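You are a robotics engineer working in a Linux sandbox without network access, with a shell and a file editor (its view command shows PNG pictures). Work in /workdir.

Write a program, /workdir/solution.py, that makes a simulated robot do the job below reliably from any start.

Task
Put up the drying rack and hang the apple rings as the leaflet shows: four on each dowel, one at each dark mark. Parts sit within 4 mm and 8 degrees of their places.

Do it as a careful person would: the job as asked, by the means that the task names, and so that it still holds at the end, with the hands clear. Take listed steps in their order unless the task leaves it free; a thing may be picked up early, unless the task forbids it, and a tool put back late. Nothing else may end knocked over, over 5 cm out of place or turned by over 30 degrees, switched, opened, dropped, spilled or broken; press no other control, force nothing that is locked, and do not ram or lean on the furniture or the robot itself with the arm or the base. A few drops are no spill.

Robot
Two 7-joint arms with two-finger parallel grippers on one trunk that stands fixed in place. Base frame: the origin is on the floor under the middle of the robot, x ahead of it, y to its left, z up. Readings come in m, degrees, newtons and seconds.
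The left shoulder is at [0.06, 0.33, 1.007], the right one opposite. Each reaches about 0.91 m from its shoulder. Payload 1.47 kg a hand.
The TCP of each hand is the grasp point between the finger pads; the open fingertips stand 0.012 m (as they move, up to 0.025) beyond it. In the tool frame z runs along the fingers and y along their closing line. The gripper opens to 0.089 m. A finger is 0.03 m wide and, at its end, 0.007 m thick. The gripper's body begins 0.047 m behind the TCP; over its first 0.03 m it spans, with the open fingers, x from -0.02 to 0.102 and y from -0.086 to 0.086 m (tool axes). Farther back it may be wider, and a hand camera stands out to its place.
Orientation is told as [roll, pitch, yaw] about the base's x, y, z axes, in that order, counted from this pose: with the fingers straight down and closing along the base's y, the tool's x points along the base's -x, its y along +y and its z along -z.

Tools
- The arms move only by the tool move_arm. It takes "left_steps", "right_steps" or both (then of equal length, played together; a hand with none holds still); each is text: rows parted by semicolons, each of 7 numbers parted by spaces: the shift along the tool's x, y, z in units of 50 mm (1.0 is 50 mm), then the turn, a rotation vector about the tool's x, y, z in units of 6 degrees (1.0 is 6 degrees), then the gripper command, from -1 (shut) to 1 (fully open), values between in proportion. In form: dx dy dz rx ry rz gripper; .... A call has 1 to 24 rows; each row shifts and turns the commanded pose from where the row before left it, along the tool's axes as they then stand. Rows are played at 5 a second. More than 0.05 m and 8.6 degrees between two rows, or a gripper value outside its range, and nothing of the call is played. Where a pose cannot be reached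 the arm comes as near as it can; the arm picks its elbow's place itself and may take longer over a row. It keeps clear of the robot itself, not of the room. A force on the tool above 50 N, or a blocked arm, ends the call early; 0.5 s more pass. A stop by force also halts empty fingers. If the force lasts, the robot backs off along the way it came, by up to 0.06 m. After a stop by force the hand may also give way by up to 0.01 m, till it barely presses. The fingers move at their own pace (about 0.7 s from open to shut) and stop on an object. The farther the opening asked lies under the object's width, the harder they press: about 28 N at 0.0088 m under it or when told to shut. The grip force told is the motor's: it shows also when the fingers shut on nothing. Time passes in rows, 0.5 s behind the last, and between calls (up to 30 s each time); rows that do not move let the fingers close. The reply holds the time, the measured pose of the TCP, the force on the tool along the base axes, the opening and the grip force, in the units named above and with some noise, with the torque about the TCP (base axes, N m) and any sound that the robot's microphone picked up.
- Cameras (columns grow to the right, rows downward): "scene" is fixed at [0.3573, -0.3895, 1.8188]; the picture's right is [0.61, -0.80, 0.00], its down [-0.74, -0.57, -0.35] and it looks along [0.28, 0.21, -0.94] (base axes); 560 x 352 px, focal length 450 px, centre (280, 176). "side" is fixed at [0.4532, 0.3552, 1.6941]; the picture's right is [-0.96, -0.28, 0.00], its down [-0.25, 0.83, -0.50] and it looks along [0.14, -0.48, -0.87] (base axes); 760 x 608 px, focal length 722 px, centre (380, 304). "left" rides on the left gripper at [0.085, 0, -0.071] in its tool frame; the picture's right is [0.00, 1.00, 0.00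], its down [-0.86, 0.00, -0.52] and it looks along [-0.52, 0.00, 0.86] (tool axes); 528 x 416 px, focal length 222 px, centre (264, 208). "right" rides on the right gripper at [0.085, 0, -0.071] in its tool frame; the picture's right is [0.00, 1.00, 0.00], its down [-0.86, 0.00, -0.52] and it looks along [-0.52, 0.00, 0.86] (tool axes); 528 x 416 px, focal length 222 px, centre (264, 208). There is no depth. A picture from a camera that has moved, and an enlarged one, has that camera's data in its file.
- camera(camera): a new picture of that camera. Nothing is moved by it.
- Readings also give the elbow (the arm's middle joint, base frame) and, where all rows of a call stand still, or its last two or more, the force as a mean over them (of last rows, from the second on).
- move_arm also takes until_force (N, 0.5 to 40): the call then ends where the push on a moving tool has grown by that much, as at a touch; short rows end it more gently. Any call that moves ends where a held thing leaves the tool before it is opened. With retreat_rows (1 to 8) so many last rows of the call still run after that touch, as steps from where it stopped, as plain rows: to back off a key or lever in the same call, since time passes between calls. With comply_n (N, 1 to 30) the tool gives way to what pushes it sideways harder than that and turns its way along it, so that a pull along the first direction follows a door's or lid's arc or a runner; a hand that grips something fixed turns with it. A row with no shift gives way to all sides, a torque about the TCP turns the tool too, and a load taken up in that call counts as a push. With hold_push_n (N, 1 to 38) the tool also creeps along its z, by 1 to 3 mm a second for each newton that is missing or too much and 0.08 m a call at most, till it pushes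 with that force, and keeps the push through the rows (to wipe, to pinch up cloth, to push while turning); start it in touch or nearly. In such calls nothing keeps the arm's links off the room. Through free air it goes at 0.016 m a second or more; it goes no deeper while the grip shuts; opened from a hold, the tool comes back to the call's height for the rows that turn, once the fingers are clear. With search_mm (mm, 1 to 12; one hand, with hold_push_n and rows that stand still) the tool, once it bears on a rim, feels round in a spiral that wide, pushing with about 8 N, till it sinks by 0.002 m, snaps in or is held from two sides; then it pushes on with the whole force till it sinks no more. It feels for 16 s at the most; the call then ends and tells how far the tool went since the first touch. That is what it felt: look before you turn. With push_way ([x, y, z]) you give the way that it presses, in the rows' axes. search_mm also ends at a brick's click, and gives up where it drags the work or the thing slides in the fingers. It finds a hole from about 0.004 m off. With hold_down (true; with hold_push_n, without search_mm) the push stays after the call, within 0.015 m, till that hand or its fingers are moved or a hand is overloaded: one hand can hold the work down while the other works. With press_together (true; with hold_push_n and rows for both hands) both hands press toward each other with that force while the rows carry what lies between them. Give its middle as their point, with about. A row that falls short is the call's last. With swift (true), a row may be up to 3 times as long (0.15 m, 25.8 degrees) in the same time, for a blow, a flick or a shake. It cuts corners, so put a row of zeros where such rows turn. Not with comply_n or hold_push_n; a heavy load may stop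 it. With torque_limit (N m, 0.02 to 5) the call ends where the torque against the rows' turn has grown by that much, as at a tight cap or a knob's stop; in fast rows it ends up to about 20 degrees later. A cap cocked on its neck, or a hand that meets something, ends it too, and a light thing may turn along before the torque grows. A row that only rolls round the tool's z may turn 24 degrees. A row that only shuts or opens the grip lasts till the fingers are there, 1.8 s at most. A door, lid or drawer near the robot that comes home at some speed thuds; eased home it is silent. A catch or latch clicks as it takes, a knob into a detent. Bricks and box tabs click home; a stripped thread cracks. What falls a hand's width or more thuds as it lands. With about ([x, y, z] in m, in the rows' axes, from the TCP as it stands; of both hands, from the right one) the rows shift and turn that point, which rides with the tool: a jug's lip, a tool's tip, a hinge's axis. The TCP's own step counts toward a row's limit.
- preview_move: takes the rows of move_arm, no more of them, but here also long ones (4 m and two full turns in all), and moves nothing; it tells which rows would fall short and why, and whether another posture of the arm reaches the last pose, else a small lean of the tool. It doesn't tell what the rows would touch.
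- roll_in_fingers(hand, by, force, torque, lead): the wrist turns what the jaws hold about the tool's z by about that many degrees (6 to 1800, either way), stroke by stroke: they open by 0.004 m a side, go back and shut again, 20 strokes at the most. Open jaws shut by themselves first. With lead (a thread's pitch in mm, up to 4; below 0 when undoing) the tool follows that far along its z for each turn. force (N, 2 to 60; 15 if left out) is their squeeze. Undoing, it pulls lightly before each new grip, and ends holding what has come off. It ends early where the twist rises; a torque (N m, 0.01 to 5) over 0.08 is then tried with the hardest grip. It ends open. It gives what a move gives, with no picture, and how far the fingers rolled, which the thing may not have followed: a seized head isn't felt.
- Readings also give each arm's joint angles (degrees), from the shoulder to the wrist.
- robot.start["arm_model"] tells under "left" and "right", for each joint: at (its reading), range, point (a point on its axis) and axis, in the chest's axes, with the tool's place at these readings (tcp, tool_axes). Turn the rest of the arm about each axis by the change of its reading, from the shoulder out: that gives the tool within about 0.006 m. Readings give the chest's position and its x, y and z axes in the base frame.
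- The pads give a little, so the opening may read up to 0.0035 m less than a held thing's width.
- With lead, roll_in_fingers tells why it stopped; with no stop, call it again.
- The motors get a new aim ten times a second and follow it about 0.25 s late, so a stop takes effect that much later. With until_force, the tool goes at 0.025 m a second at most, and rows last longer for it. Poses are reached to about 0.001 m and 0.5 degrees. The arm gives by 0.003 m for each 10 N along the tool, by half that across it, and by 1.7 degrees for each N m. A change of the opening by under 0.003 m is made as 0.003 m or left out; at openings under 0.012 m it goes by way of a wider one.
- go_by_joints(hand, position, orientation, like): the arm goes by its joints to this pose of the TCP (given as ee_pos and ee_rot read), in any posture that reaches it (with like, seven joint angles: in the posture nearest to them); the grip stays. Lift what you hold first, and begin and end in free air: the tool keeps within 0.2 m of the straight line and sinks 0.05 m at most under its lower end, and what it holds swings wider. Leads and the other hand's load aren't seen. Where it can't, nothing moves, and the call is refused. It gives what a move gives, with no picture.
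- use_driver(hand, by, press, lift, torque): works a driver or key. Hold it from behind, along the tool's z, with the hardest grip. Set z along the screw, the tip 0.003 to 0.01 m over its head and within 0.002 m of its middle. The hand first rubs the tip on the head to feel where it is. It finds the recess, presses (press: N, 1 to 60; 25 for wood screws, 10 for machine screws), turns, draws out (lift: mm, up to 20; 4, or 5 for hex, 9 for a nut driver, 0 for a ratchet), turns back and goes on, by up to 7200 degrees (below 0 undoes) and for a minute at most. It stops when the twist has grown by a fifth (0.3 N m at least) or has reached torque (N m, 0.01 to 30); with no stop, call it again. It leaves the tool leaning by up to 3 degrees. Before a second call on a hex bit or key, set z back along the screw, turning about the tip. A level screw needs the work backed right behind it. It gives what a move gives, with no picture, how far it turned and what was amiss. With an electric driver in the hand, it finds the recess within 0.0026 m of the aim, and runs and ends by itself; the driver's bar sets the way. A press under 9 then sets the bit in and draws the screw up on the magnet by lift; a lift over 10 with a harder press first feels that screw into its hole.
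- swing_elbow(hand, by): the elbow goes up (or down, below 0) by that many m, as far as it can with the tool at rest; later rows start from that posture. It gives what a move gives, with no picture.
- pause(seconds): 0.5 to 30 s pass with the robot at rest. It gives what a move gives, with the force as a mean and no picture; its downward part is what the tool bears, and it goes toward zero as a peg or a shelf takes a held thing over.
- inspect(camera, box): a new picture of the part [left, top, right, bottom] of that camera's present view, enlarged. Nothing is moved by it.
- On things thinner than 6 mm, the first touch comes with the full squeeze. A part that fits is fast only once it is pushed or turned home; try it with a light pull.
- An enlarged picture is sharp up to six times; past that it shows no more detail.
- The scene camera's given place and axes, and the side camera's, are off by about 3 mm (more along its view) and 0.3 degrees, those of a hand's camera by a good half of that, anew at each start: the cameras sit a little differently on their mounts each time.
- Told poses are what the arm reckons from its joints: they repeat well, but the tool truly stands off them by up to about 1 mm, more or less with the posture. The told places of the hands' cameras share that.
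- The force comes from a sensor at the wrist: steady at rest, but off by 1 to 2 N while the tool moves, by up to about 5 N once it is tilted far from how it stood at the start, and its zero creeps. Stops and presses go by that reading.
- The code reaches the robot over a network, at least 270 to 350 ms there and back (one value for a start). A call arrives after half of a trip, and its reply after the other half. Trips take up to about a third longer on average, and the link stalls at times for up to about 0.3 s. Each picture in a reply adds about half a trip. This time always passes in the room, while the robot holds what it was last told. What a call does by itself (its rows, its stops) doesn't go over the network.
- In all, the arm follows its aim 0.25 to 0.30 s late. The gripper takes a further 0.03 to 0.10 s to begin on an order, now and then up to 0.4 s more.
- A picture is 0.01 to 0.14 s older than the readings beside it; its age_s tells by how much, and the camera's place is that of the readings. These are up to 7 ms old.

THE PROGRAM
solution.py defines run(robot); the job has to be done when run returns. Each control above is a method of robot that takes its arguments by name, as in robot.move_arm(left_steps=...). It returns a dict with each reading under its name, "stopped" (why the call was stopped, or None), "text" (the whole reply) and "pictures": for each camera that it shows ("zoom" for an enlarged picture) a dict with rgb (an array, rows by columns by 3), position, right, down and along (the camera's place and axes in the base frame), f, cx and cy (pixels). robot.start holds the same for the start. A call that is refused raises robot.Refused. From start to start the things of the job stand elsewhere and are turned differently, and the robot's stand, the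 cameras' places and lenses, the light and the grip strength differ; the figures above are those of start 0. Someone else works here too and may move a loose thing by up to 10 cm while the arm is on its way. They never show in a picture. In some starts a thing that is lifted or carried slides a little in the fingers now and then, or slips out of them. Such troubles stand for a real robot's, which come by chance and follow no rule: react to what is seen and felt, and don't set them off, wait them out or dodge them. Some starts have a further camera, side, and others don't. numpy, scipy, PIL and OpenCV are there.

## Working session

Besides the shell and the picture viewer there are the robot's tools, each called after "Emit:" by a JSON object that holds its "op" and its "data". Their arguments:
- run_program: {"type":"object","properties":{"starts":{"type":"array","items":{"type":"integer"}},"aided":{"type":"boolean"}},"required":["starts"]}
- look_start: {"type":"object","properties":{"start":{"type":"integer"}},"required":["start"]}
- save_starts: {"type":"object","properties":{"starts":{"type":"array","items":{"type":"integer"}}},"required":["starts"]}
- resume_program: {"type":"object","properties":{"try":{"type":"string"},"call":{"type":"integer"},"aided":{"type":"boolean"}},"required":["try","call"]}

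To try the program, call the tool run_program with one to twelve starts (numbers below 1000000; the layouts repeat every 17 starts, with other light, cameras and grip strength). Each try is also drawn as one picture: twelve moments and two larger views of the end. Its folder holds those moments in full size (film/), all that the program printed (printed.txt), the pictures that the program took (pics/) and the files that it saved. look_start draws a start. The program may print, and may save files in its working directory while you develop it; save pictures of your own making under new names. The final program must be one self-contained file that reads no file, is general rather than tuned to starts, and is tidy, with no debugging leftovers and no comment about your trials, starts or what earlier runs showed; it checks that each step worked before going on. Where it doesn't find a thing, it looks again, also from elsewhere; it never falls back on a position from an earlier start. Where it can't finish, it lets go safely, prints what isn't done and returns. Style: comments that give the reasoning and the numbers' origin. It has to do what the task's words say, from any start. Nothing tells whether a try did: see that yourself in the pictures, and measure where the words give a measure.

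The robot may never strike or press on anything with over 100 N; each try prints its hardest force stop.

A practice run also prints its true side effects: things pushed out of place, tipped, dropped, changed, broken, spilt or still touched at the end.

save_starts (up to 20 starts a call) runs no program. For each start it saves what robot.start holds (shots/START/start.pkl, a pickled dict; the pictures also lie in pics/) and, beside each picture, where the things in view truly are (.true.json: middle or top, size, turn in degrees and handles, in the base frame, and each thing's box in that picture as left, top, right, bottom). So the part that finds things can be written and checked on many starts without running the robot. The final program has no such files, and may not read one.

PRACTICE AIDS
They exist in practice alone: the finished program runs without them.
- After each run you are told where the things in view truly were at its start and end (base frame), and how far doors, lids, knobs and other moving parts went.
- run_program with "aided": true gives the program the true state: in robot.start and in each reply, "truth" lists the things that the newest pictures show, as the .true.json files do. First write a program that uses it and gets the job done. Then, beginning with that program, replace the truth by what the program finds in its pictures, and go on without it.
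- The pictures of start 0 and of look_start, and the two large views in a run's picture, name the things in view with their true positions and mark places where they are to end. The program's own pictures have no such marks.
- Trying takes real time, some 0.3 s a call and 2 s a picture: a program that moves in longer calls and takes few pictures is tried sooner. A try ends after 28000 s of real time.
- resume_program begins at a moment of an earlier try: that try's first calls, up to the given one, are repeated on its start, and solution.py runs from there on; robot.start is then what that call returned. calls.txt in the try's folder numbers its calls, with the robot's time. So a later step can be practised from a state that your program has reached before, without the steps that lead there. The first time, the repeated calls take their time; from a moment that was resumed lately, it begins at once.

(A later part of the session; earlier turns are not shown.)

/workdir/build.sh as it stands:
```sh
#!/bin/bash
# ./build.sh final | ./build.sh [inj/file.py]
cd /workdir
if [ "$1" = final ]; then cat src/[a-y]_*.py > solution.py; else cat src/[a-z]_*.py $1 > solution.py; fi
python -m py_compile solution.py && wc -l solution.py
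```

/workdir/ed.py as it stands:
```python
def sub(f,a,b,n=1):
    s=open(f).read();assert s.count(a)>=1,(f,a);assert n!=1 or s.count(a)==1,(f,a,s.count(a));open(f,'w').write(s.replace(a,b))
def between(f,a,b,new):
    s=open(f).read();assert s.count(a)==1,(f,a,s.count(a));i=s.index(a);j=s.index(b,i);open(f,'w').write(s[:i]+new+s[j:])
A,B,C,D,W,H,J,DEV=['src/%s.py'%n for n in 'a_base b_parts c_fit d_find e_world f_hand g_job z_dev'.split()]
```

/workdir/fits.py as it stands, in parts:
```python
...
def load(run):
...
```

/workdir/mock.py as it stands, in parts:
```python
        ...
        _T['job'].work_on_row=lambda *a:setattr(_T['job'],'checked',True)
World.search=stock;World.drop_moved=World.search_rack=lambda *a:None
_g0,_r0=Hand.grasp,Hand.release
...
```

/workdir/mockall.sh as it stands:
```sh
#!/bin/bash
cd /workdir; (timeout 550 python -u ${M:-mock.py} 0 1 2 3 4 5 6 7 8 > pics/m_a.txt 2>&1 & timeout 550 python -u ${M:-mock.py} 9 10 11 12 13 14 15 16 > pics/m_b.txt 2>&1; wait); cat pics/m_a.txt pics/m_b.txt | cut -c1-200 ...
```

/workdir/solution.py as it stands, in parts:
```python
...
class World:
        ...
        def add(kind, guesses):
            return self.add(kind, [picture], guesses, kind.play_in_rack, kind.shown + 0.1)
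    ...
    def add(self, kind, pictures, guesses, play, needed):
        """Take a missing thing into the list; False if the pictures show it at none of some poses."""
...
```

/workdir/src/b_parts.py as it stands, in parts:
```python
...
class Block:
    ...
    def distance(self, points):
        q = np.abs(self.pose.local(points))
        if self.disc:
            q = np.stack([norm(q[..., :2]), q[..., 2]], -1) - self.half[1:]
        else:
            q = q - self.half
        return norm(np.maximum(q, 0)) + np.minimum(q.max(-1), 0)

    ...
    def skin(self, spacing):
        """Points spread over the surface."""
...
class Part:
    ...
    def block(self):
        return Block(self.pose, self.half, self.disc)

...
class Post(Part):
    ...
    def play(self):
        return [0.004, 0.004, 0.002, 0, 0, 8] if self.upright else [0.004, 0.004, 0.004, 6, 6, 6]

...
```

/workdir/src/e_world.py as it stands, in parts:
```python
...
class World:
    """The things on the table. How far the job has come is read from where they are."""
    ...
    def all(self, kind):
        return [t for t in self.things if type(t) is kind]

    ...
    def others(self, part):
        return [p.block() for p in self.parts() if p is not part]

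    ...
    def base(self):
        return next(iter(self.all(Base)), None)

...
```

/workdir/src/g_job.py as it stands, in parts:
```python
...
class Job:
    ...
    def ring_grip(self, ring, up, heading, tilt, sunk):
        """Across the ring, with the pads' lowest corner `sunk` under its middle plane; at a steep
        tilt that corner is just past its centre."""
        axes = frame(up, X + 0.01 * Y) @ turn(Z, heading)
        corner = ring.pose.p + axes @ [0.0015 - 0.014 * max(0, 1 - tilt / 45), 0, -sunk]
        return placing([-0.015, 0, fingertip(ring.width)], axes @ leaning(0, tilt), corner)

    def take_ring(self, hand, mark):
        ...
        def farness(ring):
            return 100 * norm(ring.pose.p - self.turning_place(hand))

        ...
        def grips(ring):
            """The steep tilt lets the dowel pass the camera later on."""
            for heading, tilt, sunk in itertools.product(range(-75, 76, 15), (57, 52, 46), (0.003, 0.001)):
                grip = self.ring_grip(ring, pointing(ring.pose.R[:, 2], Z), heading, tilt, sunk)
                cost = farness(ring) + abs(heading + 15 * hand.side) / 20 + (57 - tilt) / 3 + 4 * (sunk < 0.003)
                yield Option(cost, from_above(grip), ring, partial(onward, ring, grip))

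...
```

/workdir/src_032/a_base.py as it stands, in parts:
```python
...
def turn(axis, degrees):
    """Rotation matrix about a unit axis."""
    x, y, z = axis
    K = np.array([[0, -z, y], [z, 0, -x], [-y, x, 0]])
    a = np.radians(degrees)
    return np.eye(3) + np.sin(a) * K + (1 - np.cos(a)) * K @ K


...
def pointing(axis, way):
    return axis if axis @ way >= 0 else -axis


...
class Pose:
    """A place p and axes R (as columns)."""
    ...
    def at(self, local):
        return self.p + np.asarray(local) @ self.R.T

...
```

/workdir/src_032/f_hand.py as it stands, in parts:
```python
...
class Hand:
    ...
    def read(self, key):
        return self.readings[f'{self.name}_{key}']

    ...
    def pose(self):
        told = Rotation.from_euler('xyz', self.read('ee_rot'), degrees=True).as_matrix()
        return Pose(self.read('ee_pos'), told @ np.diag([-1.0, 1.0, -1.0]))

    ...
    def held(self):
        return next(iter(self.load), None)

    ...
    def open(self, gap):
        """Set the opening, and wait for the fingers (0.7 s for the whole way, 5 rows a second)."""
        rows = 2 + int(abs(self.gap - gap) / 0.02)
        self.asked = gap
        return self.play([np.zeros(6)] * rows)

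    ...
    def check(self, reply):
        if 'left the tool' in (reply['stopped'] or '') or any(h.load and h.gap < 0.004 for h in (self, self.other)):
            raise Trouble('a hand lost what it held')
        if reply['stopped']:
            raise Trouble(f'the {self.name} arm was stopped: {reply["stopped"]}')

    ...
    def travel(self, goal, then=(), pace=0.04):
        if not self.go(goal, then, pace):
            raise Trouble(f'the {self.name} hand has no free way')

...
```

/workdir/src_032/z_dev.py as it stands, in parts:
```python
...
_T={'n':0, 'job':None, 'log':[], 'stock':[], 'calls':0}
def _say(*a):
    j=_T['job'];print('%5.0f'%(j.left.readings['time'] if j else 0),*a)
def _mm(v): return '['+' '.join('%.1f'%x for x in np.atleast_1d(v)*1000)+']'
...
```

```bash
cd /workdir && python - <<'E'
s=open('mock.py').read()
s=s.replace("World.search=stock;","""    if os.environ.get('RIM'):
        g=np.random.default_rng(_T['job'].robot.k+100*int(os.environ['RIM']))
        for side in SIDES:
            p=sorted(s.all(Ring),key=lambda p:-side*p.pose.p[1])[3]
            p0=p.pose
            for _ in range(200):
                p.pose=Pose(s.base.pose.at([g.normal()*.03,side*.21+g.normal()*.02,0])*[1,1,0]+.785*Z,turn(Z,g.normal()*25)@turn(X,90));P=p.block().skin(.005)
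                if min(b.distance(P).min() for b in s.others(p))>.005: break
            else: p.pose=p0
            _say('RIM',side,_mm(p.pose.p))
World.search=stock;""")
open('mock.py','w').write(s)
E
NOISE=1 ./mockall.sh
```

```text
0 cpu 33 sim 656 calls 307 swingfail 0 rise [] noway 0 MOCK 0 elb [368, 446] fetch 0 highx 737 735 ok
1 cpu 28 sim 781 calls 364 swingfail 1 rise [] noway 0 MOCK 0 elb [421, 389] fetch 0 highx 735 530 ok
2 cpu 26 sim 860 calls 403 swingfail 0 rise [] noway 0 MOCK 0 elb [374, 366] fetch 0 highx 730 728 ok
3 cpu 34 sim 708 calls 333 swingfail 0 rise [] noway 0 MOCK 0 elb [406, 453] fetch 0 highx 727 751 675 ok
4 cpu 26 sim 697 calls 319 swingfail 1 rise [] noway 0 MOCK 0 elb [405, 396] fetch 0 highx 731 738 ok
5 cpu 34 sim 717 calls 325 swingfail 1 rise [] noway 0 MOCK 0 elb [453, 419] fetch 0 highx 745 643 752 676 ok
6 cpu 31 sim 719 calls 341 swingfail 1 rise [] noway 0 MOCK 0 elb [347, 452] fetch 0 highx 727 744 668 ok
7 cpu 31 sim 589 calls 274 swingfail 0 rise [] noway 0 MOCK 0 elb [353, 479] fetch 0 highx 732 739 ok
8 cpu 28 sim 670 calls 305 swingfail 3 rise [] noway 0 MOCK 0 elb [452, 412] fetch 0 highx 721 735 ok
9 cpu 24 sim 661 calls 305 swingfail 1 rise [] noway 0 MOCK 0 elb [454, 391] fetch 0 highx 724 731 ok
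10 cpu 30 sim 783 calls 370 swingfail 0 rise [] noway 0 MOCK 0 elb [383, 487] fetch 0 highx 745 670 724 ok
11 cpu 27 sim 858 calls 403 swingfail 0 rise [] noway 0 MOCK 0 elb [370, 407] fetch 0 highx 741 665 754 679 ok
12 cpu 34 sim 718 calls 338 swingfail 0 rise [] noway 0 MOCK 0 elb [380, 470] fetch 0 highx 754 679 678 ok
13 cpu 26 sim 689 calls 319 swingfail 0 rise [] noway 0 MOCK 0 elb [346, 418] fetch 0 highx 723 733 ok
14 cpu 27 sim 703 calls 322 swingfail 0 rise [] noway 0 MOCK 0 elb [404, 370] fetch 0 highx 756 646 758 656 ok
15 cpu 37 sim 741 calls 345 swingfail 1 rise [] noway 0 MOCK 0 elb [346, 522] fetch 0 highx 722 752 677 ok
16 cpu 32 sim 596 calls 278 swingfail 0 rise [] noway 1 MOCK 0 elb [360, 492] fetch 0 highx 729 ok
```

```bash
cd /workdir && RIM=1 NOISE=1 ./mockall.sh
```

```text
0 cpu 150 sim 1079 calls 468 swingfail 2 rise [] noway 0 MOCK 0 elb [365, 482] fetch 3 highx 737 735 ok TROUBLE no ring can be taken @ step work_on_row take_ring give_up ne: the near dowel lacks rings
1 cpu 31 sim 731 calls 317 swingfail 2 rise [] noway 0 MOCK 0 elb [414, 409] fetch 1 highx 735 529 ok
2 cpu 32 sim 886 calls 406 swingfail 1 rise [39] noway 0 MOCK 0 elb [394, 365] fetch 1 highx 730 728 ok
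3 cpu 49 sim 782 calls 361 swingfail 0 rise [] noway 0 MOCK 0 elb [420, 451] fetch 2 highx 727 751 675 ok
4 cpu 32 sim 757 calls 334 swingfail 1 rise [39, 39, 40, 40] noway 0 MOCK 0 elb [374, 395] fetch 1 highx 731 738 ok
5 cpu 156 sim 791 calls 358 swingfail 2 rise [15] noway 0 MOCK 0 elb [451, 444] fetch 2 highx 745 662 752 676 ok
6 cpu 40 sim 885 calls 430 swingfail 0 rise [] noway 0 MOCK 0 elb [347, 468] fetch 2 highx 727 744 668 ok
7 cpu 48 sim 839 calls 384 swingfail 1 rise [] noway 0 MOCK 0 elb [395, 465] fetch 1 highx 732 739 ok
9 cpu 145 sim 769 calls 350 swingfail 1 rise [39] noway 0 MOCK 0 elb [405, 391] fetch 2 highx 724 731 ok
10 cpu 118 sim 676 calls 301 swingfail 0 rise [] noway 0 MOCK 0 elb [384, 444] fetch 1 highx 745 670 725 ok
```

```bash
cd /workdir && pgrep -fa mock.py; grep -v "low_way\|choose cost\| m[0-9]* \|guarded\|errors" pics/mock0.txt | cut -c1-170 | tail -70
```

```text
  269   grasp True 0.0556 5 J [59.0 60.0 -46.0 116.0 -12.0 -41.0 50.0]
  272 > thread left 1 -0.063
  293 > take_ring left -0.021
  306   grasp True 0.0556 5 J [7.0 57.0 7.0 90.0 -3.0 -15.0 -3.0]
  311 > thread left 1 -0.021
  331 > take_ring left 0.021
  345   grasp True 0.0556 5 J [11.0 43.0 -0.0 133.0 -3.0 -52.0 1.0]
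  350 > thread left 1 0.021
  369 > take_ring left 0.063
  382   grasp True 0.0556 5 J [19.0 24.0 7.0 132.0 -160.0 34.0 167.0]
  388 > thread left 1 0.063
  418 > lay right 1
  432 > true_row right 1
  432 > shift_dowel right 1 0
  438   grasp True 0.008 5 J [-9.0 53.0 -1.0 106.0 -37.0 -54.0 -69.0]
  445 > move_hung_ring left Dowel Ring ndarray
  457   grasp True 0.006999999999999999 5 J [37.0 62.0 -5.0 49.0 -17.0 45.0 45.0]
  463 > move_hung_ring right Dowel Ring ndarray
  476   grasp True 0.006999999999999999 5 J [12.0 34.0 -3.0 100.0 -13.0 17.0 22.0]
  492 > move_hung_ring left Dowel Ring ndarray
  497   grasp True 0.006999999999999999 5 J [44.0 64.0 -11.0 51.0 -25.0 37.0 57.0]
  505 > move_hung_ring right Dowel Ring ndarray
  518   grasp True 0.006999999999999999 5 J [16.0 35.0 -3.0 97.0 -16.0 19.0 28.0]
  524 > take_dowel left -1
  539   grasp True 0.008 5 J [26.0 30.0 7.0 116.0 27.0 17.0 -84.0]
  551 > take_ring right -0.063
  563   grasp True 0.0556 5 J [-24.0 44.0 -0.0 127.0 -44.0 -51.0 8.0]
  566 > thread right -1 -0.063
  603 > take_ring right -0.021
  616   grasp True 0.0556 5 J [14.0 49.0 -31.0 98.0 159.0 20.0 -137.0]
  621 > thread right -1 -0.021
  641 > take_ring right 0.021
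  653   grasp True 0.0556 5 J [-13.0 31.0 -10.0 119.0 148.0 27.0 -144.0]
  658 > thread right -1 0.021
  678 > take_ring right 0.063
  679    choose NONE approach cpu 0.2
  679 > fetch right Ring[737.7 -379.1 785.0]
  681    choose NONE approach cpu 0.1
  682    choose NONE approach cpu 0.1
  683    choose NONE approach cpu 0.1
  683   forget ('Ring', '[737.7 -379.1 785.0]') doubt
  683 TROUBLE no ring can be taken @ step work_on_row take_ring give_up
no ring can be taken
  683 > recover
  685 > survey list
  729 > lay left -1
  737 > true_row left -1
  737 > shift_dowel left -1 0
  743   grasp True 0.008 5 J [28.0 51.0 6.0 111.0 13.0 -55.0 -91.0]
  750 > move_hung_ring right Dowel Ring ndarray
  761   grasp True 0.006999999999999999 5 J [20.0 23.0 -6.0 116.0 -24.0 13.0 37.0]
  770 > move_hung_ring right Dowel Ring ndarray
  776   grasp True 0.006999999999999999 5 J [23.0 25.0 -5.0 112.0 -28.0 16.0 45.0]
  785 > move_hung_ring left Dowel Ring ndarray
  797   grasp True 0.006999999999999999 5 J [41.0 45.0 -5.0 79.0 -26.0 35.0 57.0]
  814 > look_over_rack
  814 > survey list
  888   swing failed left [603.8 -229.7 1050.0] [32.7 9.0 -2.1 119.9 -41.2 25.9 64.2]
  903 > true_row right 1
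  912 > move_hung_ring left Dowel Ring ndarray
  923   grasp True 0.006999999999999999 5 J [42.0 60.0 -6.0 61.0 -55.0 30.0 82.0]
  928 > move_hung_ring right Dowel Ring ndarray
  943   grasp True 0.006999999999999999 5 J [19.0 33.0 -13.0 107.0 -31.0 1.0 42.0]
  959 > move_hung_ring right Dowel Ring ndarray
  973   grasp True 0.006999999999999999 5 J [21.0 34.0 -12.0 104.0 -38.0 4.0 51.0]
  989 > look_over_rack
  989 > survey list
 1060   swing failed left [603.8 -229.7 1050.0] [32.7 9.0 -2.1 119.9 -41.2 25.9 64.2]
 1075 > finish
not done: the near dowel lacks rings
```

```bash
cd /workdir && cat > e3.py <<'E'
from ed import *
sub(J,'''            """The steep tilt lets the dowel pass the camera later on."""
            for heading, tilt, sunk in itertools.product(range(-75, 76, 15), (57, 52, 46), (0.003, 0.001)):
                grip = self.ring_grip(ring, pointing(ring.pose.R[:, 2], Z), heading, tilt, sunk)
                cost = farness(ring) + abs(heading + 15 * hand.side) / 20 + (57 - tilt) / 3 + 4 * (sunk < 0.003)
''','''            """The steep tilt lets the dowel pass the camera later on. A ring on its rim leaves
            both faces free, and room for an even steeper one."""
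            up = pointing(ring.pose.R[:, 2], Z)
            faces, tilts = ([up], (57, 52, 46)) if up[2] > 0.3 else ([up, -up], (57, 65, 72))
            for face, heading, tilt, sunk in itertools.product(faces, range(-75, 76, 15), tilts, (0.003, 0.001)):
                grip = self.ring_grip(ring, face, heading, tilt, sunk)
                cost = farness(ring) + abs(heading + 15 * hand.side) / 20 + abs(57 - tilt) / 3 + 4 * (sunk < 0.003)
''')
E
python e3.py && ./build.sh && RIM=1 NOISE=1 ./mockall.sh | cut -c1-190
```

```text
2348 solution.py
0 cpu 29 sim 717 calls 320 swingfail 1 rise [15] noway 0 MOCK 0 elb [367, 482] fetch 0 highx 737 735 ok
1 cpu 28 sim 832 calls 374 swingfail 2 rise [] noway 0 MOCK 0 elb [421, 409] fetch 0 highx 735 530 ok
2 cpu 26 sim 888 calls 408 swingfail 1 rise [] noway 0 MOCK 0 elb [371, 370] fetch 0 highx 730 728 ok
3 cpu 32 sim 754 calls 344 swingfail 0 rise [] noway 0 MOCK 0 elb [406, 453] fetch 0 highx 727 751 675 ok
4 cpu 22 sim 710 calls 321 swingfail 1 rise [] noway 0 MOCK 0 elb [405, 396] fetch 0 highx 731 738 ok
5 cpu 24 sim 747 calls 332 swingfail 1 rise [15] noway 0 MOCK 0 elb [453, 419] fetch 0 highx 745 663 752 676 ok
6 cpu 28 sim 755 calls 348 swingfail 1 rise [] noway 0 MOCK 0 elb [347, 452] fetch 0 highx 727 744 668 ok
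7 cpu 31 sim 650 calls 288 swingfail 0 rise [] noway 0 MOCK 0 elb [352, 451] fetch 0 highx 732 739 ok
8 cpu 33 sim 806 calls 333 swingfail 2 rise [] noway 0 MOCK 0 elb [452, 437] fetch 1 highx 721 735 ok TROUBLE no ring can be taken @ step work_on_row take_ring give_up ne: the near dowel lac
9 cpu 24 sim 686 calls 309 swingfail 1 rise [40] noway 0 MOCK 0 elb [454, 391] fetch 0 highx 724 731 ok
10 cpu 28 sim 811 calls 376 swingfail 0 rise [] noway 0 MOCK 0 elb [383, 445] fetch 0 highx 745 670 724 ok
11 cpu 30 sim 879 calls 407 swingfail 0 rise [] noway 0 MOCK 0 elb [370, 413] fetch 0 highx 741 665 754 679 ok
12 cpu 26 sim 742 calls 344 swingfail 0 rise [] noway 0 MOCK 0 elb [380, 443] fetch 0 highx 754 679 678 ok
13 cpu 22 sim 697 calls 319 swingfail 0 rise [] noway 0 MOCK 0 elb [412, 418] fetch 0 highx 723 733 ok
14 cpu 26 sim 745 calls 331 swingfail 0 rise [15, 15] noway 0 MOCK 0 elb [404, 370] fetch 0 highx 756 653 758 670 ok
15 cpu 30 sim 779 calls 353 swingfail 1 rise [] noway 0 MOCK 0 elb [346, 522] fetch 0 highx 722 752 677 ok
16 cpu 101 sim 702 calls 321 swingfail 0 rise [] noway 1 MOCK 0 elb [371, 492] fetch 1 highx 729 ok
```

```bash
cd /workdir && grep -n "RIM\|NONE\|fetch\|TROUBLE" pics/mock8.txt | head; cat inj/z_inject.py; cat build.sh; python - <<'E'
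import pickle,numpy as np
w=pickle.load(open('pics/world8.pkl','rb'))
for n,p,R in w['things']:
    if n in('Base','Ring'): print(n,(np.array(p)*1e3).round())
E
```

```text
2:    9 RIM 1 [664.4 177.6 785.0]
3:    9 RIM -1 [806.0 -254.0 785.0]
153:  568    choose NONE approach cpu 0.6
154:  568 > fetch right Ring[806.0 -254.0 785.0]
155:  569    choose NONE approach cpu 0.1
156:  571    choose NONE approach cpu 0.1
157:  572    choose NONE approach cpu 0.1
159:  572 TROUBLE no ring can be taken @ step work_on_row take_ring give_up

def _inject(robot):
    g=np.random.default_rng(int(abs(robot.start['pictures']['left']['position'][1])*1e5)+int(robot.start['pictures']['left']['rgb'].sum()%1000))
    plan={('Post',int(g.integers(4))):g.uniform(.015,.25),('Ring',int(g.integers(8))):g.uniform(.03,.45),('Ring',int(g.integers(8))):g.uniform(.03,.45),('Dowel',int(g.integers(2))):g.uniform(.03,.3)}
    at_station=int(g.integers(1,8)) if g.random()<.6 else -1
    _say('PLAN',plan,at_station)
    count=collections.Counter();left={}
    grasp,play,swing,take,release=Hand.grasp,Hand.play,Hand.swing,Job.take_ring,Hand.release
    def drop(h):
        left.pop(h.name,None);asked=h.asked;_say('DROP',type(h.held).__name__,_mm(h.held.pose.p),'base',_mm(h.world.base.pose.local(h.held.pose.p)))
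        h.asked=h.gap+.008;play(h,[np.zeros(6)]*4);h.asked=asked
        return play(h,[np.zeros(6)]*4)
    def g2(h,part,width=None):
        ok=grasp(h,part,width)
        if ok and _sys._getframe(1).f_code.co_name=='pick':
            k=type(part).__name__
            if (k,count[k]) in plan: left[h.name]=plan[k,count[k]]
            count[k]+=1
        return ok
    def p2(h,rows,**k):
        if h.name in left and h.load and not k:
            d=np.cumsum([norm(r[:3])*.05 for r in rows])
            if d[-1]>left[h.name]:
                play(h,rows[:int(np.argmax(d>left[h.name]))+1]);return dict(drop(h),stopped='the held thing left the tool')
            left[h.name]-=d[-1]
        return play(h,rows,**k)
    def s2(h,pose,*a):
        d=norm(h.pose.p-pose.p);ok=swing(h,pose,*a)
        if h.name in left and h.load:
            left[h.name]-=d
            if left[h.name]<0: h.check(dict(drop(h),stopped='the held thing left the tool'))
        return ok
    def t2(j,hand,mark):
        count['take']+=1
        if count['take']-1==at_station: drop(hand.other)
        return take(j,hand,mark)
    def r2(h,gap):
        left.pop(h.name,None);return release(h,gap)
    Hand.grasp,Hand.play,Hand.swing,Job.take_ring,Hand.release=g2,p2,s2,t2,r2
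#!/bin/bash
# ./build.sh final | ./build.sh [inj/file.py]
cd /workdir
if [ "$1" = final ]; then cat src/[a-y]_*.py > solution.py; else cat src/[a-z]_*.py $1 > solution.py; fi
python -m py_compile solution.py && wc -l solution.py
Base [716. -43. 760.]
Ring [763. 251. 761.]
Ring [767. 162. 761.]
Ring [ 787. -236.  761.]
Ring [ 639. -460.  755.]
Ring [639. 158. 761.]
Ring [ 740. -458.  755.]
Ring [ 622. -265.  759.]
Ring [629. 234. 760.]
```

```bash
cd /workdir && cat > inj/z_inject_rim.py <<'E'

def _inject(robot):
    g=np.random.default_rng(int(robot.start['pictures']['left']['rgb'].sum()%100000))
    plan={'left':int(g.integers(4)),'right':int(g.integers(4))};count=collections.Counter();travel=Hand.travel
    def t2(h,*a,**k):
        if _sys._getframe(1).f_code.co_name=='sight' and h.pose.p[2]<.85:
            count[h.name]+=1
            if count[h.name]-1==plan[h.name]:
                asked=h.asked;_say('DROP',_mm(h.held.pose.p))
                h.asked=h.gap+.008;h.play([np.zeros(6)]*4);h.asked=asked
                h.check(dict(h.play([np.zeros(6)]*4),stopped='the held thing left the tool'))
        return travel(h,*a,**k)
    Hand.travel=t2
E
./build.sh inj/z_inject_rim.py
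```

```text
2361 solution.py
```

Emit:
{"op": "run_program", "data": {"starts": [107,108,109,110,111,112,113,114]}}

```text
start 107: the program ran to its end; ended at 933 s after 577 calls; force stops 0; side effects: none; picture: runs/036_start107/film.png
truly, at the start (base frame, m): drying rack base middle [0.737, -0.09, 0.76], turned -88.0 degrees; forked post middle [0.538, 0.174, 0.793], turned -115.0 degrees; forked post middle [0.545, 0.098, 0.793], turned -102.0 degrees; forked post middle [0.547, -0.265, 0.793], turned -97.0 degrees; forked post middle [0.565, -0.365, 0.793], turned -69.0 degrees; wooden dowel middle [0.567, -0.09, 0.768], turned -86.0 degrees; apple ring middle [0.643, 0.235, 0.76], turned -158.0 degrees; apple ring middle [0.656, 0.118, 0.76], turned -46.0 degrees; apple ring middle [0.79, 0.284, 0.759], turned 18.0 degrees; apple ring middle [0.76, 0.193, 0.76], turned 6.0 degrees; wooden dowel middle [0.611, -0.086, 0.768], turned -86.0 degrees; apple ring middle [0.626, -0.301, 0.76], turned -89.0 degrees; apple ring middle [0.656, -0.462, 0.76], turned -108.0 degrees; apple ring middle [0.745, -0.307, 0.76], turned -79.0 degrees; apple ring middle [0.795, -0.43, 0.76], turned -29.0 degrees; dowel rest middle [0.588, -0.088, 0.759], turned -86.0 degrees
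truly, at the end (base frame, m): drying rack base middle [0.737, -0.09, 0.76], turned -88.0 degrees; forked post middle [0.695, 0.013, 0.798], turned -88.0 degrees; forked post middle [0.771, 0.016, 0.798], turned -88.0 degrees; forked post middle [0.779, -0.194, 0.798], turned -88.0 degrees; forked post middle [0.702, -0.197, 0.798], turned -88.0 degrees; wooden dowel middle [0.699, -0.092, 0.833], turned -88.0 degrees; apple ring middle [0.773, -0.068, 0.827], turned -1.0 degrees; apple ring middle [0.777, -0.152, 0.827], turned 2.0 degrees; apple ring middle [0.773, -0.028, 0.827], turned -178.0 degrees; apple ring middle [0.774, -0.111, 0.827], turned -178.0 degrees; wooden dowel middle [0.774, -0.09, 0.833], turned -88.0 degrees; apple ring middle [0.697, -0.071, 0.827], turned -178.0 degrees; apple ring middle [0.7, -0.155, 0.827], turned -178.0 degrees; apple ring middle [0.697, -0.029, 0.827], turned -178.0 degrees; apple ring middle [0.7, -0.113, 0.827], turned -176.0 degrees; small blue board middle [0.709, -0.36, 0.753], turned -79.0 degrees
  280 TROUBLE a hand lost what it held @ work_on_row thread sight check
  612 TROUBLE a hand lost what it held @ work_on_row thread sight check

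start 108: the program ran to its end; ended at 910 s after 522 calls; force stops 0; side effects: none; picture: runs/036_start108/film.png
truly, at the start (base frame, m): drying rack base middle [0.724, -0.144, 0.76], turned -86.0 degrees; forked post middle [0.525, 0.143, 0.793], turned -99.0 degrees; forked post middle [0.545, 0.069, 0.793], turned -92.0 degrees; forked post middle [0.526, -0.342, 0.793], turned -92.0 degrees; forked post middle [0.53, -0.422, 0.793], turned -96.0 degrees; wooden dowel middle [0.531, -0.133, 0.768], turned -90.0 degrees; apple ring middle [0.635, 0.185, 0.76], turned -24.0 degrees; apple ring middle [0.638, 0.092, 0.76], turned -61.0 degrees; apple ring middle [0.811, 0.194, 0.759], turned -144.0 degrees; apple ring middle [0.781, 0.087, 0.76], turned 137.0 degrees; wooden dowel middle [0.575, -0.133, 0.768], turned -90.0 degrees; apple ring middle [0.684, -0.425, 0.76], turned -169.0 degrees; apple ring middle [0.696, -0.526, 0.758], turned 32.0 degrees; apple ring middle [0.74, -0.349, 0.76], turned -72.0 degrees; apple ring middle [0.808, -0.437, 0.76], turned 75.0 degrees; door middle [-0.05, -0.722, 0.999], turned to 0.0 degrees (shut 0.0, open 100.0)
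truly, at the end (base frame, m): drying rack base middle [0.724, -0.144, 0.76], turned -86.0 degrees; forked post middle [0.678, -0.042, 0.798], turned -86.0 degrees; forked post middle [0.754, -0.037, 0.798], turned -86.0 degrees; forked post middle [0.77, -0.246, 0.798], turned -86.0 degrees; forked post middle [0.694, -0.252, 0.798], turned -86.0 degrees; wooden dowel middle [0.685, -0.147, 0.833], turned -86.0 degrees; apple ring middle [0.761, -0.119, 0.827], turned 6.0 degrees; apple ring middle [0.766, -0.203, 0.827], turned 4.0 degrees; apple ring middle [0.756, -0.078, 0.827], turned 4.0 degrees; apple ring middle [0.763, -0.162, 0.827], turned -176.0 degrees; wooden dowel middle [0.761, -0.14, 0.833], turned -86.0 degrees; apple ring middle [0.684, -0.126, 0.827], turned -172.0 degrees; apple ring middle [0.689, -0.21, 0.827], turned 5.0 degrees; apple ring middle [0.681, -0.083, 0.827], turned -174.0 degrees; apple ring middle [0.687, -0.167, 0.827], turned 5.0 degrees; small blue board middle [0.711, -0.405, 0.753], turned -72.0 degrees
truly, parts that move: door turns from 0 (shut) to 100 (open) degrees: 0 at the start, 0 to 0 on the way, 0 at the end; white tart box lid flap turns from 90 (shut) to 0 (open) degrees: 0 at the start, 0 to 0 on the way, 0 at the end
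  236 TROUBLE a hand lost what it held @ work_on_row thread sight check
  764 TROUBLE a hand lost what it held @ work_on_row thread sight check

start 109: the program ran to its end; ended at 830 s after 360 calls; force stops 0; side effects: none; picture: runs/036_start109/film.png
truly, at the start (base frame, m): drying rack base middle [0.723, -0.147, 0.76], turned -88.0 degrees; forked post middle [0.521, 0.075, 0.793], turned -85.0 degrees; forked post middle [0.562, 0.027, 0.793], turned -72.0 degrees; forked post middle [0.545, -0.313, 0.793], turned -107.0 degrees; forked post middle [0.536, -0.436, 0.793], turned -103.0 degrees; wooden dowel middle [0.556, -0.156, 0.768], turned -96.0 degrees; apple ring middle [0.637, 0.154, 0.76], turned 12.0 degrees; apple ring middle [0.648, 0.063, 0.76], turned 4.0 degrees; apple ring middle [0.716, 0.185, 0.76], turned -10.0 degrees; apple ring middle [0.775, 0.073, 0.76], turned 82.0 degrees; wooden dowel middle [0.6, -0.161, 0.768], turned -96.0 degrees; apple ring middle [0.643, -0.37, 0.76], turned 106.0 degrees; apple ring middle [0.624, -0.496, 0.76], turned 135.0 degrees; apple ring middle [0.76, -0.39, 0.76], turned -22.0 degrees; apple ring middle [0.78, -0.528, 0.759], turned 135.0 degrees; dowel rest middle [0.577, -0.158, 0.759], turned -96.0 degrees
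truly, at the end (base frame, m): drying rack base middle [0.721, -0.149, 0.76], turned -87.0 degrees; forked post middle [0.678, -0.046, 0.798], turned -87.0 degrees; forked post middle [0.754, -0.042, 0.798], turned -87.0 degrees; forked post middle [0.765, -0.252, 0.798], turned -87.0 degrees; forked post middle [0.688, -0.256, 0.798], turned -88.0 degrees; wooden dowel middle [0.556, -0.156, 0.768], turned -96.0 degrees; apple ring middle [0.761, -0.186, 0.827], turned 179.0 degrees; apple ring middle [0.764, -0.228, 0.827], turned 161.0 degrees; apple ring middle [0.76, -0.142, 0.827], turned 1.0 degrees; apple ring middle [1.006, 0.076, 0.779], turned -4.0 degrees; wooden dowel middle [0.761, -0.164, 0.833], turned -87.0 degrees; apple ring middle [0.643, -0.37, 0.76], turned 106.0 degrees; apple ring middle [0.624, -0.496, 0.76], turned 135.0 degrees; apple ring middle [0.76, -0.39, 0.76], turned -22.0 degrees; apple ring middle [0.78, -0.528, 0.759], turned 135.0 degrees; small blue board middle [0.693, -0.437, 0.753], turned -85.0 degrees
truly, parts that move: white tart box lid flap turns from 90 (shut) to 0 (open) degrees: 0 at the start, 0 to 0 on the way, 0 at the end
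ring give_up
  688 TROUBLE no ring can be taken @ step work_on_row take_ring give_up
  743 TROUBLE no ring can be taken @ step work_on_row take_ring give_up
  795 TROUBLE no ring can be taken @ step work_on_row take_ring give_up
not done: the far dowel lacks rings; the near dowel is not in its forks

start 110: the program ran to its end; ended at 898 s after 521 calls; force stops 0; side effects: none; picture: runs/036_start110/film.png
truly, at the start (base frame, m): drying rack base middle [0.717, -0.043, 0.76], turned -86.0 degrees; forked post middle [0.523, 0.173, 0.793], turned -82.0 degrees; forked post middle [0.576, 0.131, 0.793], turned -69.0 degrees; forked post middle [0.555, -0.203, 0.793], turned -75.0 degrees; forked post middle [0.586, -0.376, 0.793], turned -113.0 degrees; wooden dowel middle [0.543, -0.036, 0.768], turned -101.0 degrees; apple ring middle [0.63, 0.235, 0.76], turned -179.0 degrees; apple ring middle [0.64, 0.158, 0.76], turned -100.0 degrees; apple ring middle [0.764, 0.251, 0.76], turned -87.0 degrees; apple ring middle [0.769, 0.162, 0.76], turned -87.0 degrees; wooden dowel middle [0.586, -0.044, 0.768], turned -101.0 degrees; apple ring middle [0.622, -0.265, 0.759], turned 94.0 degrees; apple ring middle [0.639, -0.461, 0.754], turned 70.0 degrees; apple ring middle [0.788, -0.237, 0.76], turned 29.0 degrees; apple ring middle [0.74, -0.46, 0.754], turned 165.0 degrees; dowel rest middle [0.564, -0.04, 0.759], turned -101.0 degrees
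truly, at the end (base frame, m): drying rack base middle [0.717, -0.043, 0.76], turned -86.0 degrees; forked post middle [0.672, 0.06, 0.798], turned -86.0 degrees; forked post middle [0.748, 0.064, 0.798], turned -86.0 degrees; forked post middle [0.761, -0.146, 0.798], turned -86.0 degrees; forked post middle [0.685, -0.151, 0.799], turned -86.0 degrees; wooden dowel middle [0.678, -0.045, 0.833], turned -87.0 degrees; apple ring middle [0.751, 0.022, 0.827], turned 4.0 degrees; apple ring middle [0.756, -0.063, 0.827], turned -176.0 degrees; apple ring middle [0.754, -0.019, 0.827], turned 4.0 degrees; apple ring middle [0.759, -0.104, 0.827], turned 4.0 degrees; wooden dowel middle [0.754, -0.041, 0.833], turned -86.0 degrees; apple ring middle [0.678, -0.024, 0.827], turned 3.0 degrees; apple ring middle [0.681, -0.107, 0.827], turned 3.0 degrees; apple ring middle [0.674, 0.019, 0.827], turned 4.0 degrees; apple ring middle [0.68, -0.065, 0.827], turned 180.0 degrees; small blue board middle [0.717, -0.3, 0.753], turned -90.0 degrees
  289 TROUBLE a hand lost what it held @ work_on_row thread sight check
  707 TROUBLE a hand lost what it held @ work_on_row thread sight check

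start 111: the program ran to its end; ended at 1015 s after 597 calls; force stops 0; side effects: none; picture: runs/036_start111/film.png
truly, at the start (base frame, m): drying rack base middle [0.717, -0.038, 0.76], turned -88.0 degrees; forked post middle [0.586, 0.186, 0.793], turned -68.0 degrees; forked post middle [0.536, 0.081, 0.793], turned -77.0 degrees; forked post middle [0.553, -0.27, 0.793], turned -76.0 degrees; forked post middle [0.553, -0.345, 0.793], turned -82.0 degrees; wooden dowel middle [0.551, -0.095, 0.768], turned -79.0 degrees; apple ring middle [0.581, 0.335, 0.754], turned -66.0 degrees; apple ring middle [0.664, 0.181, 0.76], turned -88.0 degrees; apple ring middle [0.733, 0.317, 0.76], turned -103.0 degrees; apple ring middle [0.753, 0.185, 0.76], turned -88.0 degrees; wooden dowel middle [0.594, -0.087, 0.768], turned -79.0 degrees; apple ring middle [0.646, -0.295, 0.76], turned -83.0 degrees; apple ring middle [0.624, -0.422, 0.76], turned 154.0 degrees; apple ring middle [0.734, -0.284, 0.76], turned -83.0 degrees; apple ring middle [0.893, -0.354, 0.754], turned 161.0 degrees; dowel rest middle [0.572, -0.091, 0.759], turned -79.0 degrees
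truly, at the end (base frame, m): drying rack base middle [0.717, -0.038, 0.76], turned -88.0 degrees; forked post middle [0.676, 0.066, 0.798], turned -88.0 degrees; forked post middle [0.751, 0.068, 0.798], turned -88.0 degrees; forked post middle [0.758, -0.142, 0.798], turned -88.0 degrees; forked post middle [0.682, -0.144, 0.798], turned -88.0 degrees; wooden dowel middle [0.678, -0.04, 0.833], turned -88.0 degrees; apple ring middle [0.752, 0.026, 0.827], turned 2.0 degrees; apple ring middle [0.757, -0.1, 0.827], turned 2.0 degrees; apple ring middle [0.754, -0.016, 0.827], turned 1.0 degrees; apple ring middle [0.755, -0.059, 0.827], turned -178.0 degrees; wooden dowel middle [0.754, -0.038, 0.833], turned -88.0 degrees; apple ring middle [0.676, 0.025, 0.827], turned -175.0 degrees; apple ring middle [0.679, -0.06, 0.827], turned 2.0 degrees; apple ring middle [0.677, -0.018, 0.827], turned 2.0 degrees; apple ring middle [0.681, -0.101, 0.827], turned 2.0 degrees; small blue board middle [0.695, -0.334, 0.753], turned -83.0 degrees
  287 TROUBLE a hand lost what it held @ work_on_row thread sight check
  640 TROUBLE a hand lost what it held @ sight go_low move check
  842 TROUBLE a hand lost what it held @ work_on_row thread sight check

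start 112: the program ran to its end; ended at 1115 s after 466 calls; force stops 0; side effects: none; picture: runs/036_start112/film.png
truly, at the start (base frame, m): drying rack base middle [0.723, -0.157, 0.76], turned -96.0 degrees; forked post middle [0.534, 0.102, 0.793], turned -56.0 degrees; forked post middle [0.542, 0.028, 0.793], turned -82.0 degrees; forked post middle [0.526, -0.375, 0.793], turned -75.0 degrees; forked post middle [0.572, -0.34, 0.793], turned -106.0 degrees; wooden dowel middle [0.534, -0.146, 0.768], turned -86.0 degrees; apple ring middle [0.661, 0.201, 0.759], turned 105.0 degrees; apple ring middle [0.635, 0.099, 0.76], turned -42.0 degrees; apple ring middle [0.803, 0.207, 0.758], turned 51.0 degrees; apple ring middle [0.784, 0.068, 0.76], turned 174.0 degrees; wooden dowel middle [0.578, -0.142, 0.768], turned -86.0 degrees; apple ring middle [0.638, -0.41, 0.76], turned -19.0 degrees; apple ring middle [0.617, -0.537, 0.76], turned 99.0 degrees; apple ring middle [0.739, -0.405, 0.76], turned -93.0 degrees; apple ring middle [0.767, -0.492, 0.76], turned 2.0 degrees; dowel rest middle [0.556, -0.144, 0.759], turned -86.0 degrees
truly, at the end (base frame, m): drying rack base middle [0.723, -0.157, 0.76], turned -96.0 degrees; forked post middle [0.695, -0.049, 0.798], turned -95.0 degrees; forked post middle [0.771, -0.056, 0.798], turned -95.0 degrees; forked post middle [0.751, -0.264, 0.798], turned -96.0 degrees; forked post middle [0.675, -0.258, 0.798], turned -96.0 degrees; wooden dowel middle [0.535, -0.146, 0.768], turned -86.0 degrees; apple ring middle [0.762, -0.154, 0.827], turned 174.0 degrees; apple ring middle [0.822, 0.042, 0.778], turned 178.0 degrees; apple ring middle [0.757, -0.196, 0.827], turned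 172.0 degrees; apple ring middle [0.753, -0.237, 0.827], turned 161.0 degrees; wooden dowel middle [0.759, -0.175, 0.833], turned -95.0 degrees; apple ring middle [0.638, -0.41, 0.76], turned -19.0 degrees; apple ring middle [0.617, -0.537, 0.76], turned 99.0 degrees; apple ring middle [0.739, -0.405, 0.76], turned -93.0 degrees; apple ring middle [0.767, -0.492, 0.76], turned 2.0 degrees; small blue board middle [0.692, -0.447, 0.753], turned -93.0 degrees
truly, parts that move: white tart box lid flap turns from 90 (shut) to 0 (open) degrees: 0 at the start, 0 to 0 on the way, 0 at the end
ring give_up
  894 TROUBLE no ring can be taken @ step work_on_row take_ring give_up
  990 TROUBLE no ring can be taken @ step work_on_row take_ring give_up
 1090 TROUBLE no ring can be taken @ step work_on_row take_ring give_up
not done: the far dowel lacks rings; the near dowel is not in its forks

start 113: the program ran to its end; ended at 1004 s after 572 calls; force stops 0; side effects: none; picture: runs/036_start113/film.png
truly, at the start (base frame, m): drying rack base middle [0.737, -0.052, 0.76], turned -86.0 degrees; forked post middle [0.562, 0.198, 0.793], turned -51.0 degrees; forked post middle [0.56, 0.14, 0.793], turned -93.0 degrees; forked post middle [0.595, -0.19, 0.793], turned -91.0 degrees; forked post middle [0.533, -0.343, 0.793], turned -121.0 degrees; wooden dowel middle [0.55, -0.019, 0.768], turned -99.0 degrees; apple ring middle [0.66, 0.258, 0.76], turned -94.0 degrees; apple ring middle [0.654, 0.169, 0.76], turned -94.0 degrees; apple ring middle [0.883, 0.264, 0.754], turned -82.0 degrees; apple ring middle [0.747, 0.147, 0.76], turned 151.0 degrees; wooden dowel middle [0.594, -0.026, 0.768], turned -99.0 degrees; apple ring middle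 [0.639, -0.261, 0.76], turned -147.0 degrees; apple ring middle [0.634, -0.431, 0.754], turned -60.0 degrees; apple ring middle [0.754, -0.24, 0.76], turned 68.0 degrees; apple ring middle [0.777, -0.375, 0.76], turned 83.0 degrees; dowel rest middle [0.571, -0.023, 0.759], turned -99.0 degrees
truly, at the end (base frame, m): drying rack base middle [0.737, -0.052, 0.76], turned -86.0 degrees; forked post middle [0.693, 0.051, 0.798], turned -87.0 degrees; forked post middle [0.769, 0.055, 0.798], turned -86.0 degrees; forked post middle [0.782, -0.154, 0.798], turned -86.0 degrees; forked post middle [0.706, -0.159, 0.798], turned -87.0 degrees; wooden dowel middle [0.699, -0.054, 0.833], turned -87.0 degrees; apple ring middle [0.774, -0.028, 0.827], turned 4.0 degrees; apple ring middle [0.776, -0.072, 0.827], turned 4.0 degrees; apple ring middle [0.772, 0.012, 0.827], turned 4.0 degrees; apple ring middle [0.778, -0.114, 0.827], turned 4.0 degrees; wooden dowel middle [0.775, -0.051, 0.833], turned -86.0 degrees; apple ring middle [0.697, -0.034, 0.827], turned -177.0 degrees; apple ring middle [0.703, -0.118, 0.827], turned -177.0 degrees; apple ring middle [0.695, 0.009, 0.827], turned -177.0 degrees; apple ring middle [0.701, -0.076, 0.827], turned 3.0 degrees; small blue board middle [0.702, 0.211, 0.753], turned -94.0 degrees
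  243 TROUBLE a hand lost what it held @ work_on_row thread sight check
  661 TROUBLE a hand lost what it held @ work_on_row thread sight check

start 114: the program ran to its end; ended at 690 s after 333 calls; force stops 0; side effects: none; picture: runs/036_start114/film.png
truly, at the start (base frame, m): drying rack base middle [0.725, -0.156, 0.76], turned -100.0 degrees; forked post middle [0.568, 0.111, 0.793], turned -82.0 degrees; forked post middle [0.54, 0.058, 0.793], turned -95.0 degrees; forked post middle [0.571, -0.296, 0.793], turned -80.0 degrees; forked post middle [0.559, -0.367, 0.793], turned -109.0 degrees; wooden dowel middle [0.55, -0.138, 0.768], turned -92.0 degrees; apple ring middle [0.646, 0.215, 0.76], turned 101.0 degrees; apple ring middle [0.64, 0.127, 0.76], turned 69.0 degrees; apple ring middle [0.809, 0.177, 0.76], turned 43.0 degrees; apple ring middle [0.733, 0.073, 0.76], turned -109.0 degrees; wooden dowel middle [0.594, -0.139, 0.768], turned -92.0 degrees; apple ring middle [0.649, -0.426, 0.76], turned -143.0 degrees; apple ring middle [0.612, -0.516, 0.759], turned 155.0 degrees; apple ring middle [0.905, -0.399, 0.754], turned 115.0 degrees; apple ring middle [0.735, -0.547, 0.758], turned 88.0 degrees; small blue board middle [0.705, 0.13, 0.753], turned -109.0 degrees
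truly, at the end (base frame, m): drying rack base middle [0.725, -0.156, 0.76], turned -100.0 degrees; forked post middle [0.706, -0.046, 0.798], turned -100.0 degrees; forked post middle [0.781, -0.059, 0.798], turned -100.0 degrees; forked post middle [0.745, -0.266, 0.798], turned -100.0 degrees; forked post middle [0.67, -0.253, 0.798], turned -100.0 degrees; wooden dowel middle [0.55, -0.138, 0.768], turned -92.0 degrees; apple ring middle [0.808, -0.007, 0.754], turned -11.0 degrees; apple ring middle [0.764, -0.159, 0.827], turned 170.0 degrees; apple ring middle [0.757, -0.2, 0.827], turned 170.0 degrees; apple ring middle [0.75, -0.242, 0.827], turned -11.0 degrees; wooden dowel middle [0.761, -0.179, 0.833], turned -100.0 degrees; apple ring middle [0.649, -0.426, 0.76], turned -143.0 degrees; apple ring middle [0.612, -0.516, 0.759], turned 155.0 degrees; apple ring middle [0.905, -0.399, 0.754], turned 115.0 degrees; apple ring middle [0.735, -0.547, 0.758], turned 88.0 degrees; small blue board middle [0.708, -0.433, 0.753], turned -95.0 degrees
truly, parts that move: white tart box lid flap turns from 90 (shut) to 0 (open) degrees: 0 at the start, 0 to 0 on the way, 0 at the end
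ring give_up
  576 TROUBLE no ring can be taken @ step work_on_row take_ring give_up
  618 TROUBLE no ring can be taken @ step work_on_row take_ring give_up
  660 TROUBLE no ring can be taken @ step work_on_row take_ring give_up
not done: the far dowel lacks rings; the near dowel is not in its forks
```

```bash
cd /workdir && ./build.sh final && python - <<'E'
import ast,re,collections
src=open('solution.py').read();t=ast.parse(src)
words=collections.Counter(re.findall(r'[A-Za-z_]\w*',re.sub(r'""".*?"""|#.*','',src,flags=0)))
names=set()
for n in ast.walk(t):
    if isinstance(n,(ast.FunctionDef,ast.ClassDef)): names.add(n.name)
    if isinstance(n,ast.Name) and isinstance(n.ctx,ast.Store): names.add(n.id)
    if isinstance(n,ast.Attribute) and isinstance(n.ctx,ast.Store): names.add(n.attr)
    if isinstance(n,ast.arg): names.add(n.arg)
    if isinstance(n,ast.alias): names.add((n.asname or n.name).split('.')[-1])
print('used once:',sorted(n for n in names if words[n]<2))
for f in ast.walk(t):
    if isinstance(f,ast.FunctionDef):
        st={n.id for n in ast.walk(f) if isinstance(n,ast.Name) and isinstance(n.ctx,ast.Store)}|{a.arg for a in f.args.args}
        ld={n.id for n in ast.walk(f) if isinstance(n,ast.Name) and isinstance(n.ctx,ast.Load)}
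        u=st-ld-{'_','self'}
        if u: print(f.name,u)
print('longest line',max(map(len,src.split('\n'))),sum(len(l)>130 for l in src.split('\n')))
E
grep -n -i "truth\|trial\|debug\|pickle\|open(['\"]\|print(\|run0\|start [0-9]\|TODO" solution.py; for n in 107 108 110 111 113; do grep -A12 "DROP" runs/036_start$n/log.txt | grep "DROP\|thing Ring" | cut -c1-110; done
```

```text
2193 solution.py
used once: ['__mul__', 'run']
edges {'eye'}
edges {'eye'}
longest line 130 0
1492:                print(trouble)
1608:            print('not done:', '; '.join(faults))
  276 DROP [730.2 118.8 805.2]
  297     thing Ring new [740.7 86.4 758.8] z [0.0 -0.1 1.0]
  609 DROP [744.4 -300.7 805.7]
  232 DROP [707.3 64.7 804.7]
  259     thing Ring new [722.4 66.2 784.8] z [-0.2 -1.0 -0.0]
  760 DROP [739.8 -353.6 805.1]
  784     thing Ring new [749.8 -354.6 784.8] z [0.1 -1.0 -0.0]
  285 DROP [701.8 167.7 804.5]
  306     thing Ring new [712.8 139.7 760.5] z [-0.0 -0.0 1.0]
  703 DROP [730.6 -251.4 804.8]
  283 DROP [710.7 170.3 805.6]
  303     thing Ring new [717.2 134.2 759.6] z [0.0 -0.2 1.0]
  838 DROP [723.4 -248.1 804.6]
  862     thing Ring new [731.7 -249.4 784.8] z [0.0 -1.0 0.0]
  239 DROP [724.2 156.9 805.1]
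  261     thing Ring new [733.9 123.9 760.5] z [0.0 -0.0 1.0]
  657 DROP [749.6 -261.1 805.6]
  678     thing Ring new [756.2 -230.5 760.5] z [-0.0 -0.0 1.0]
```

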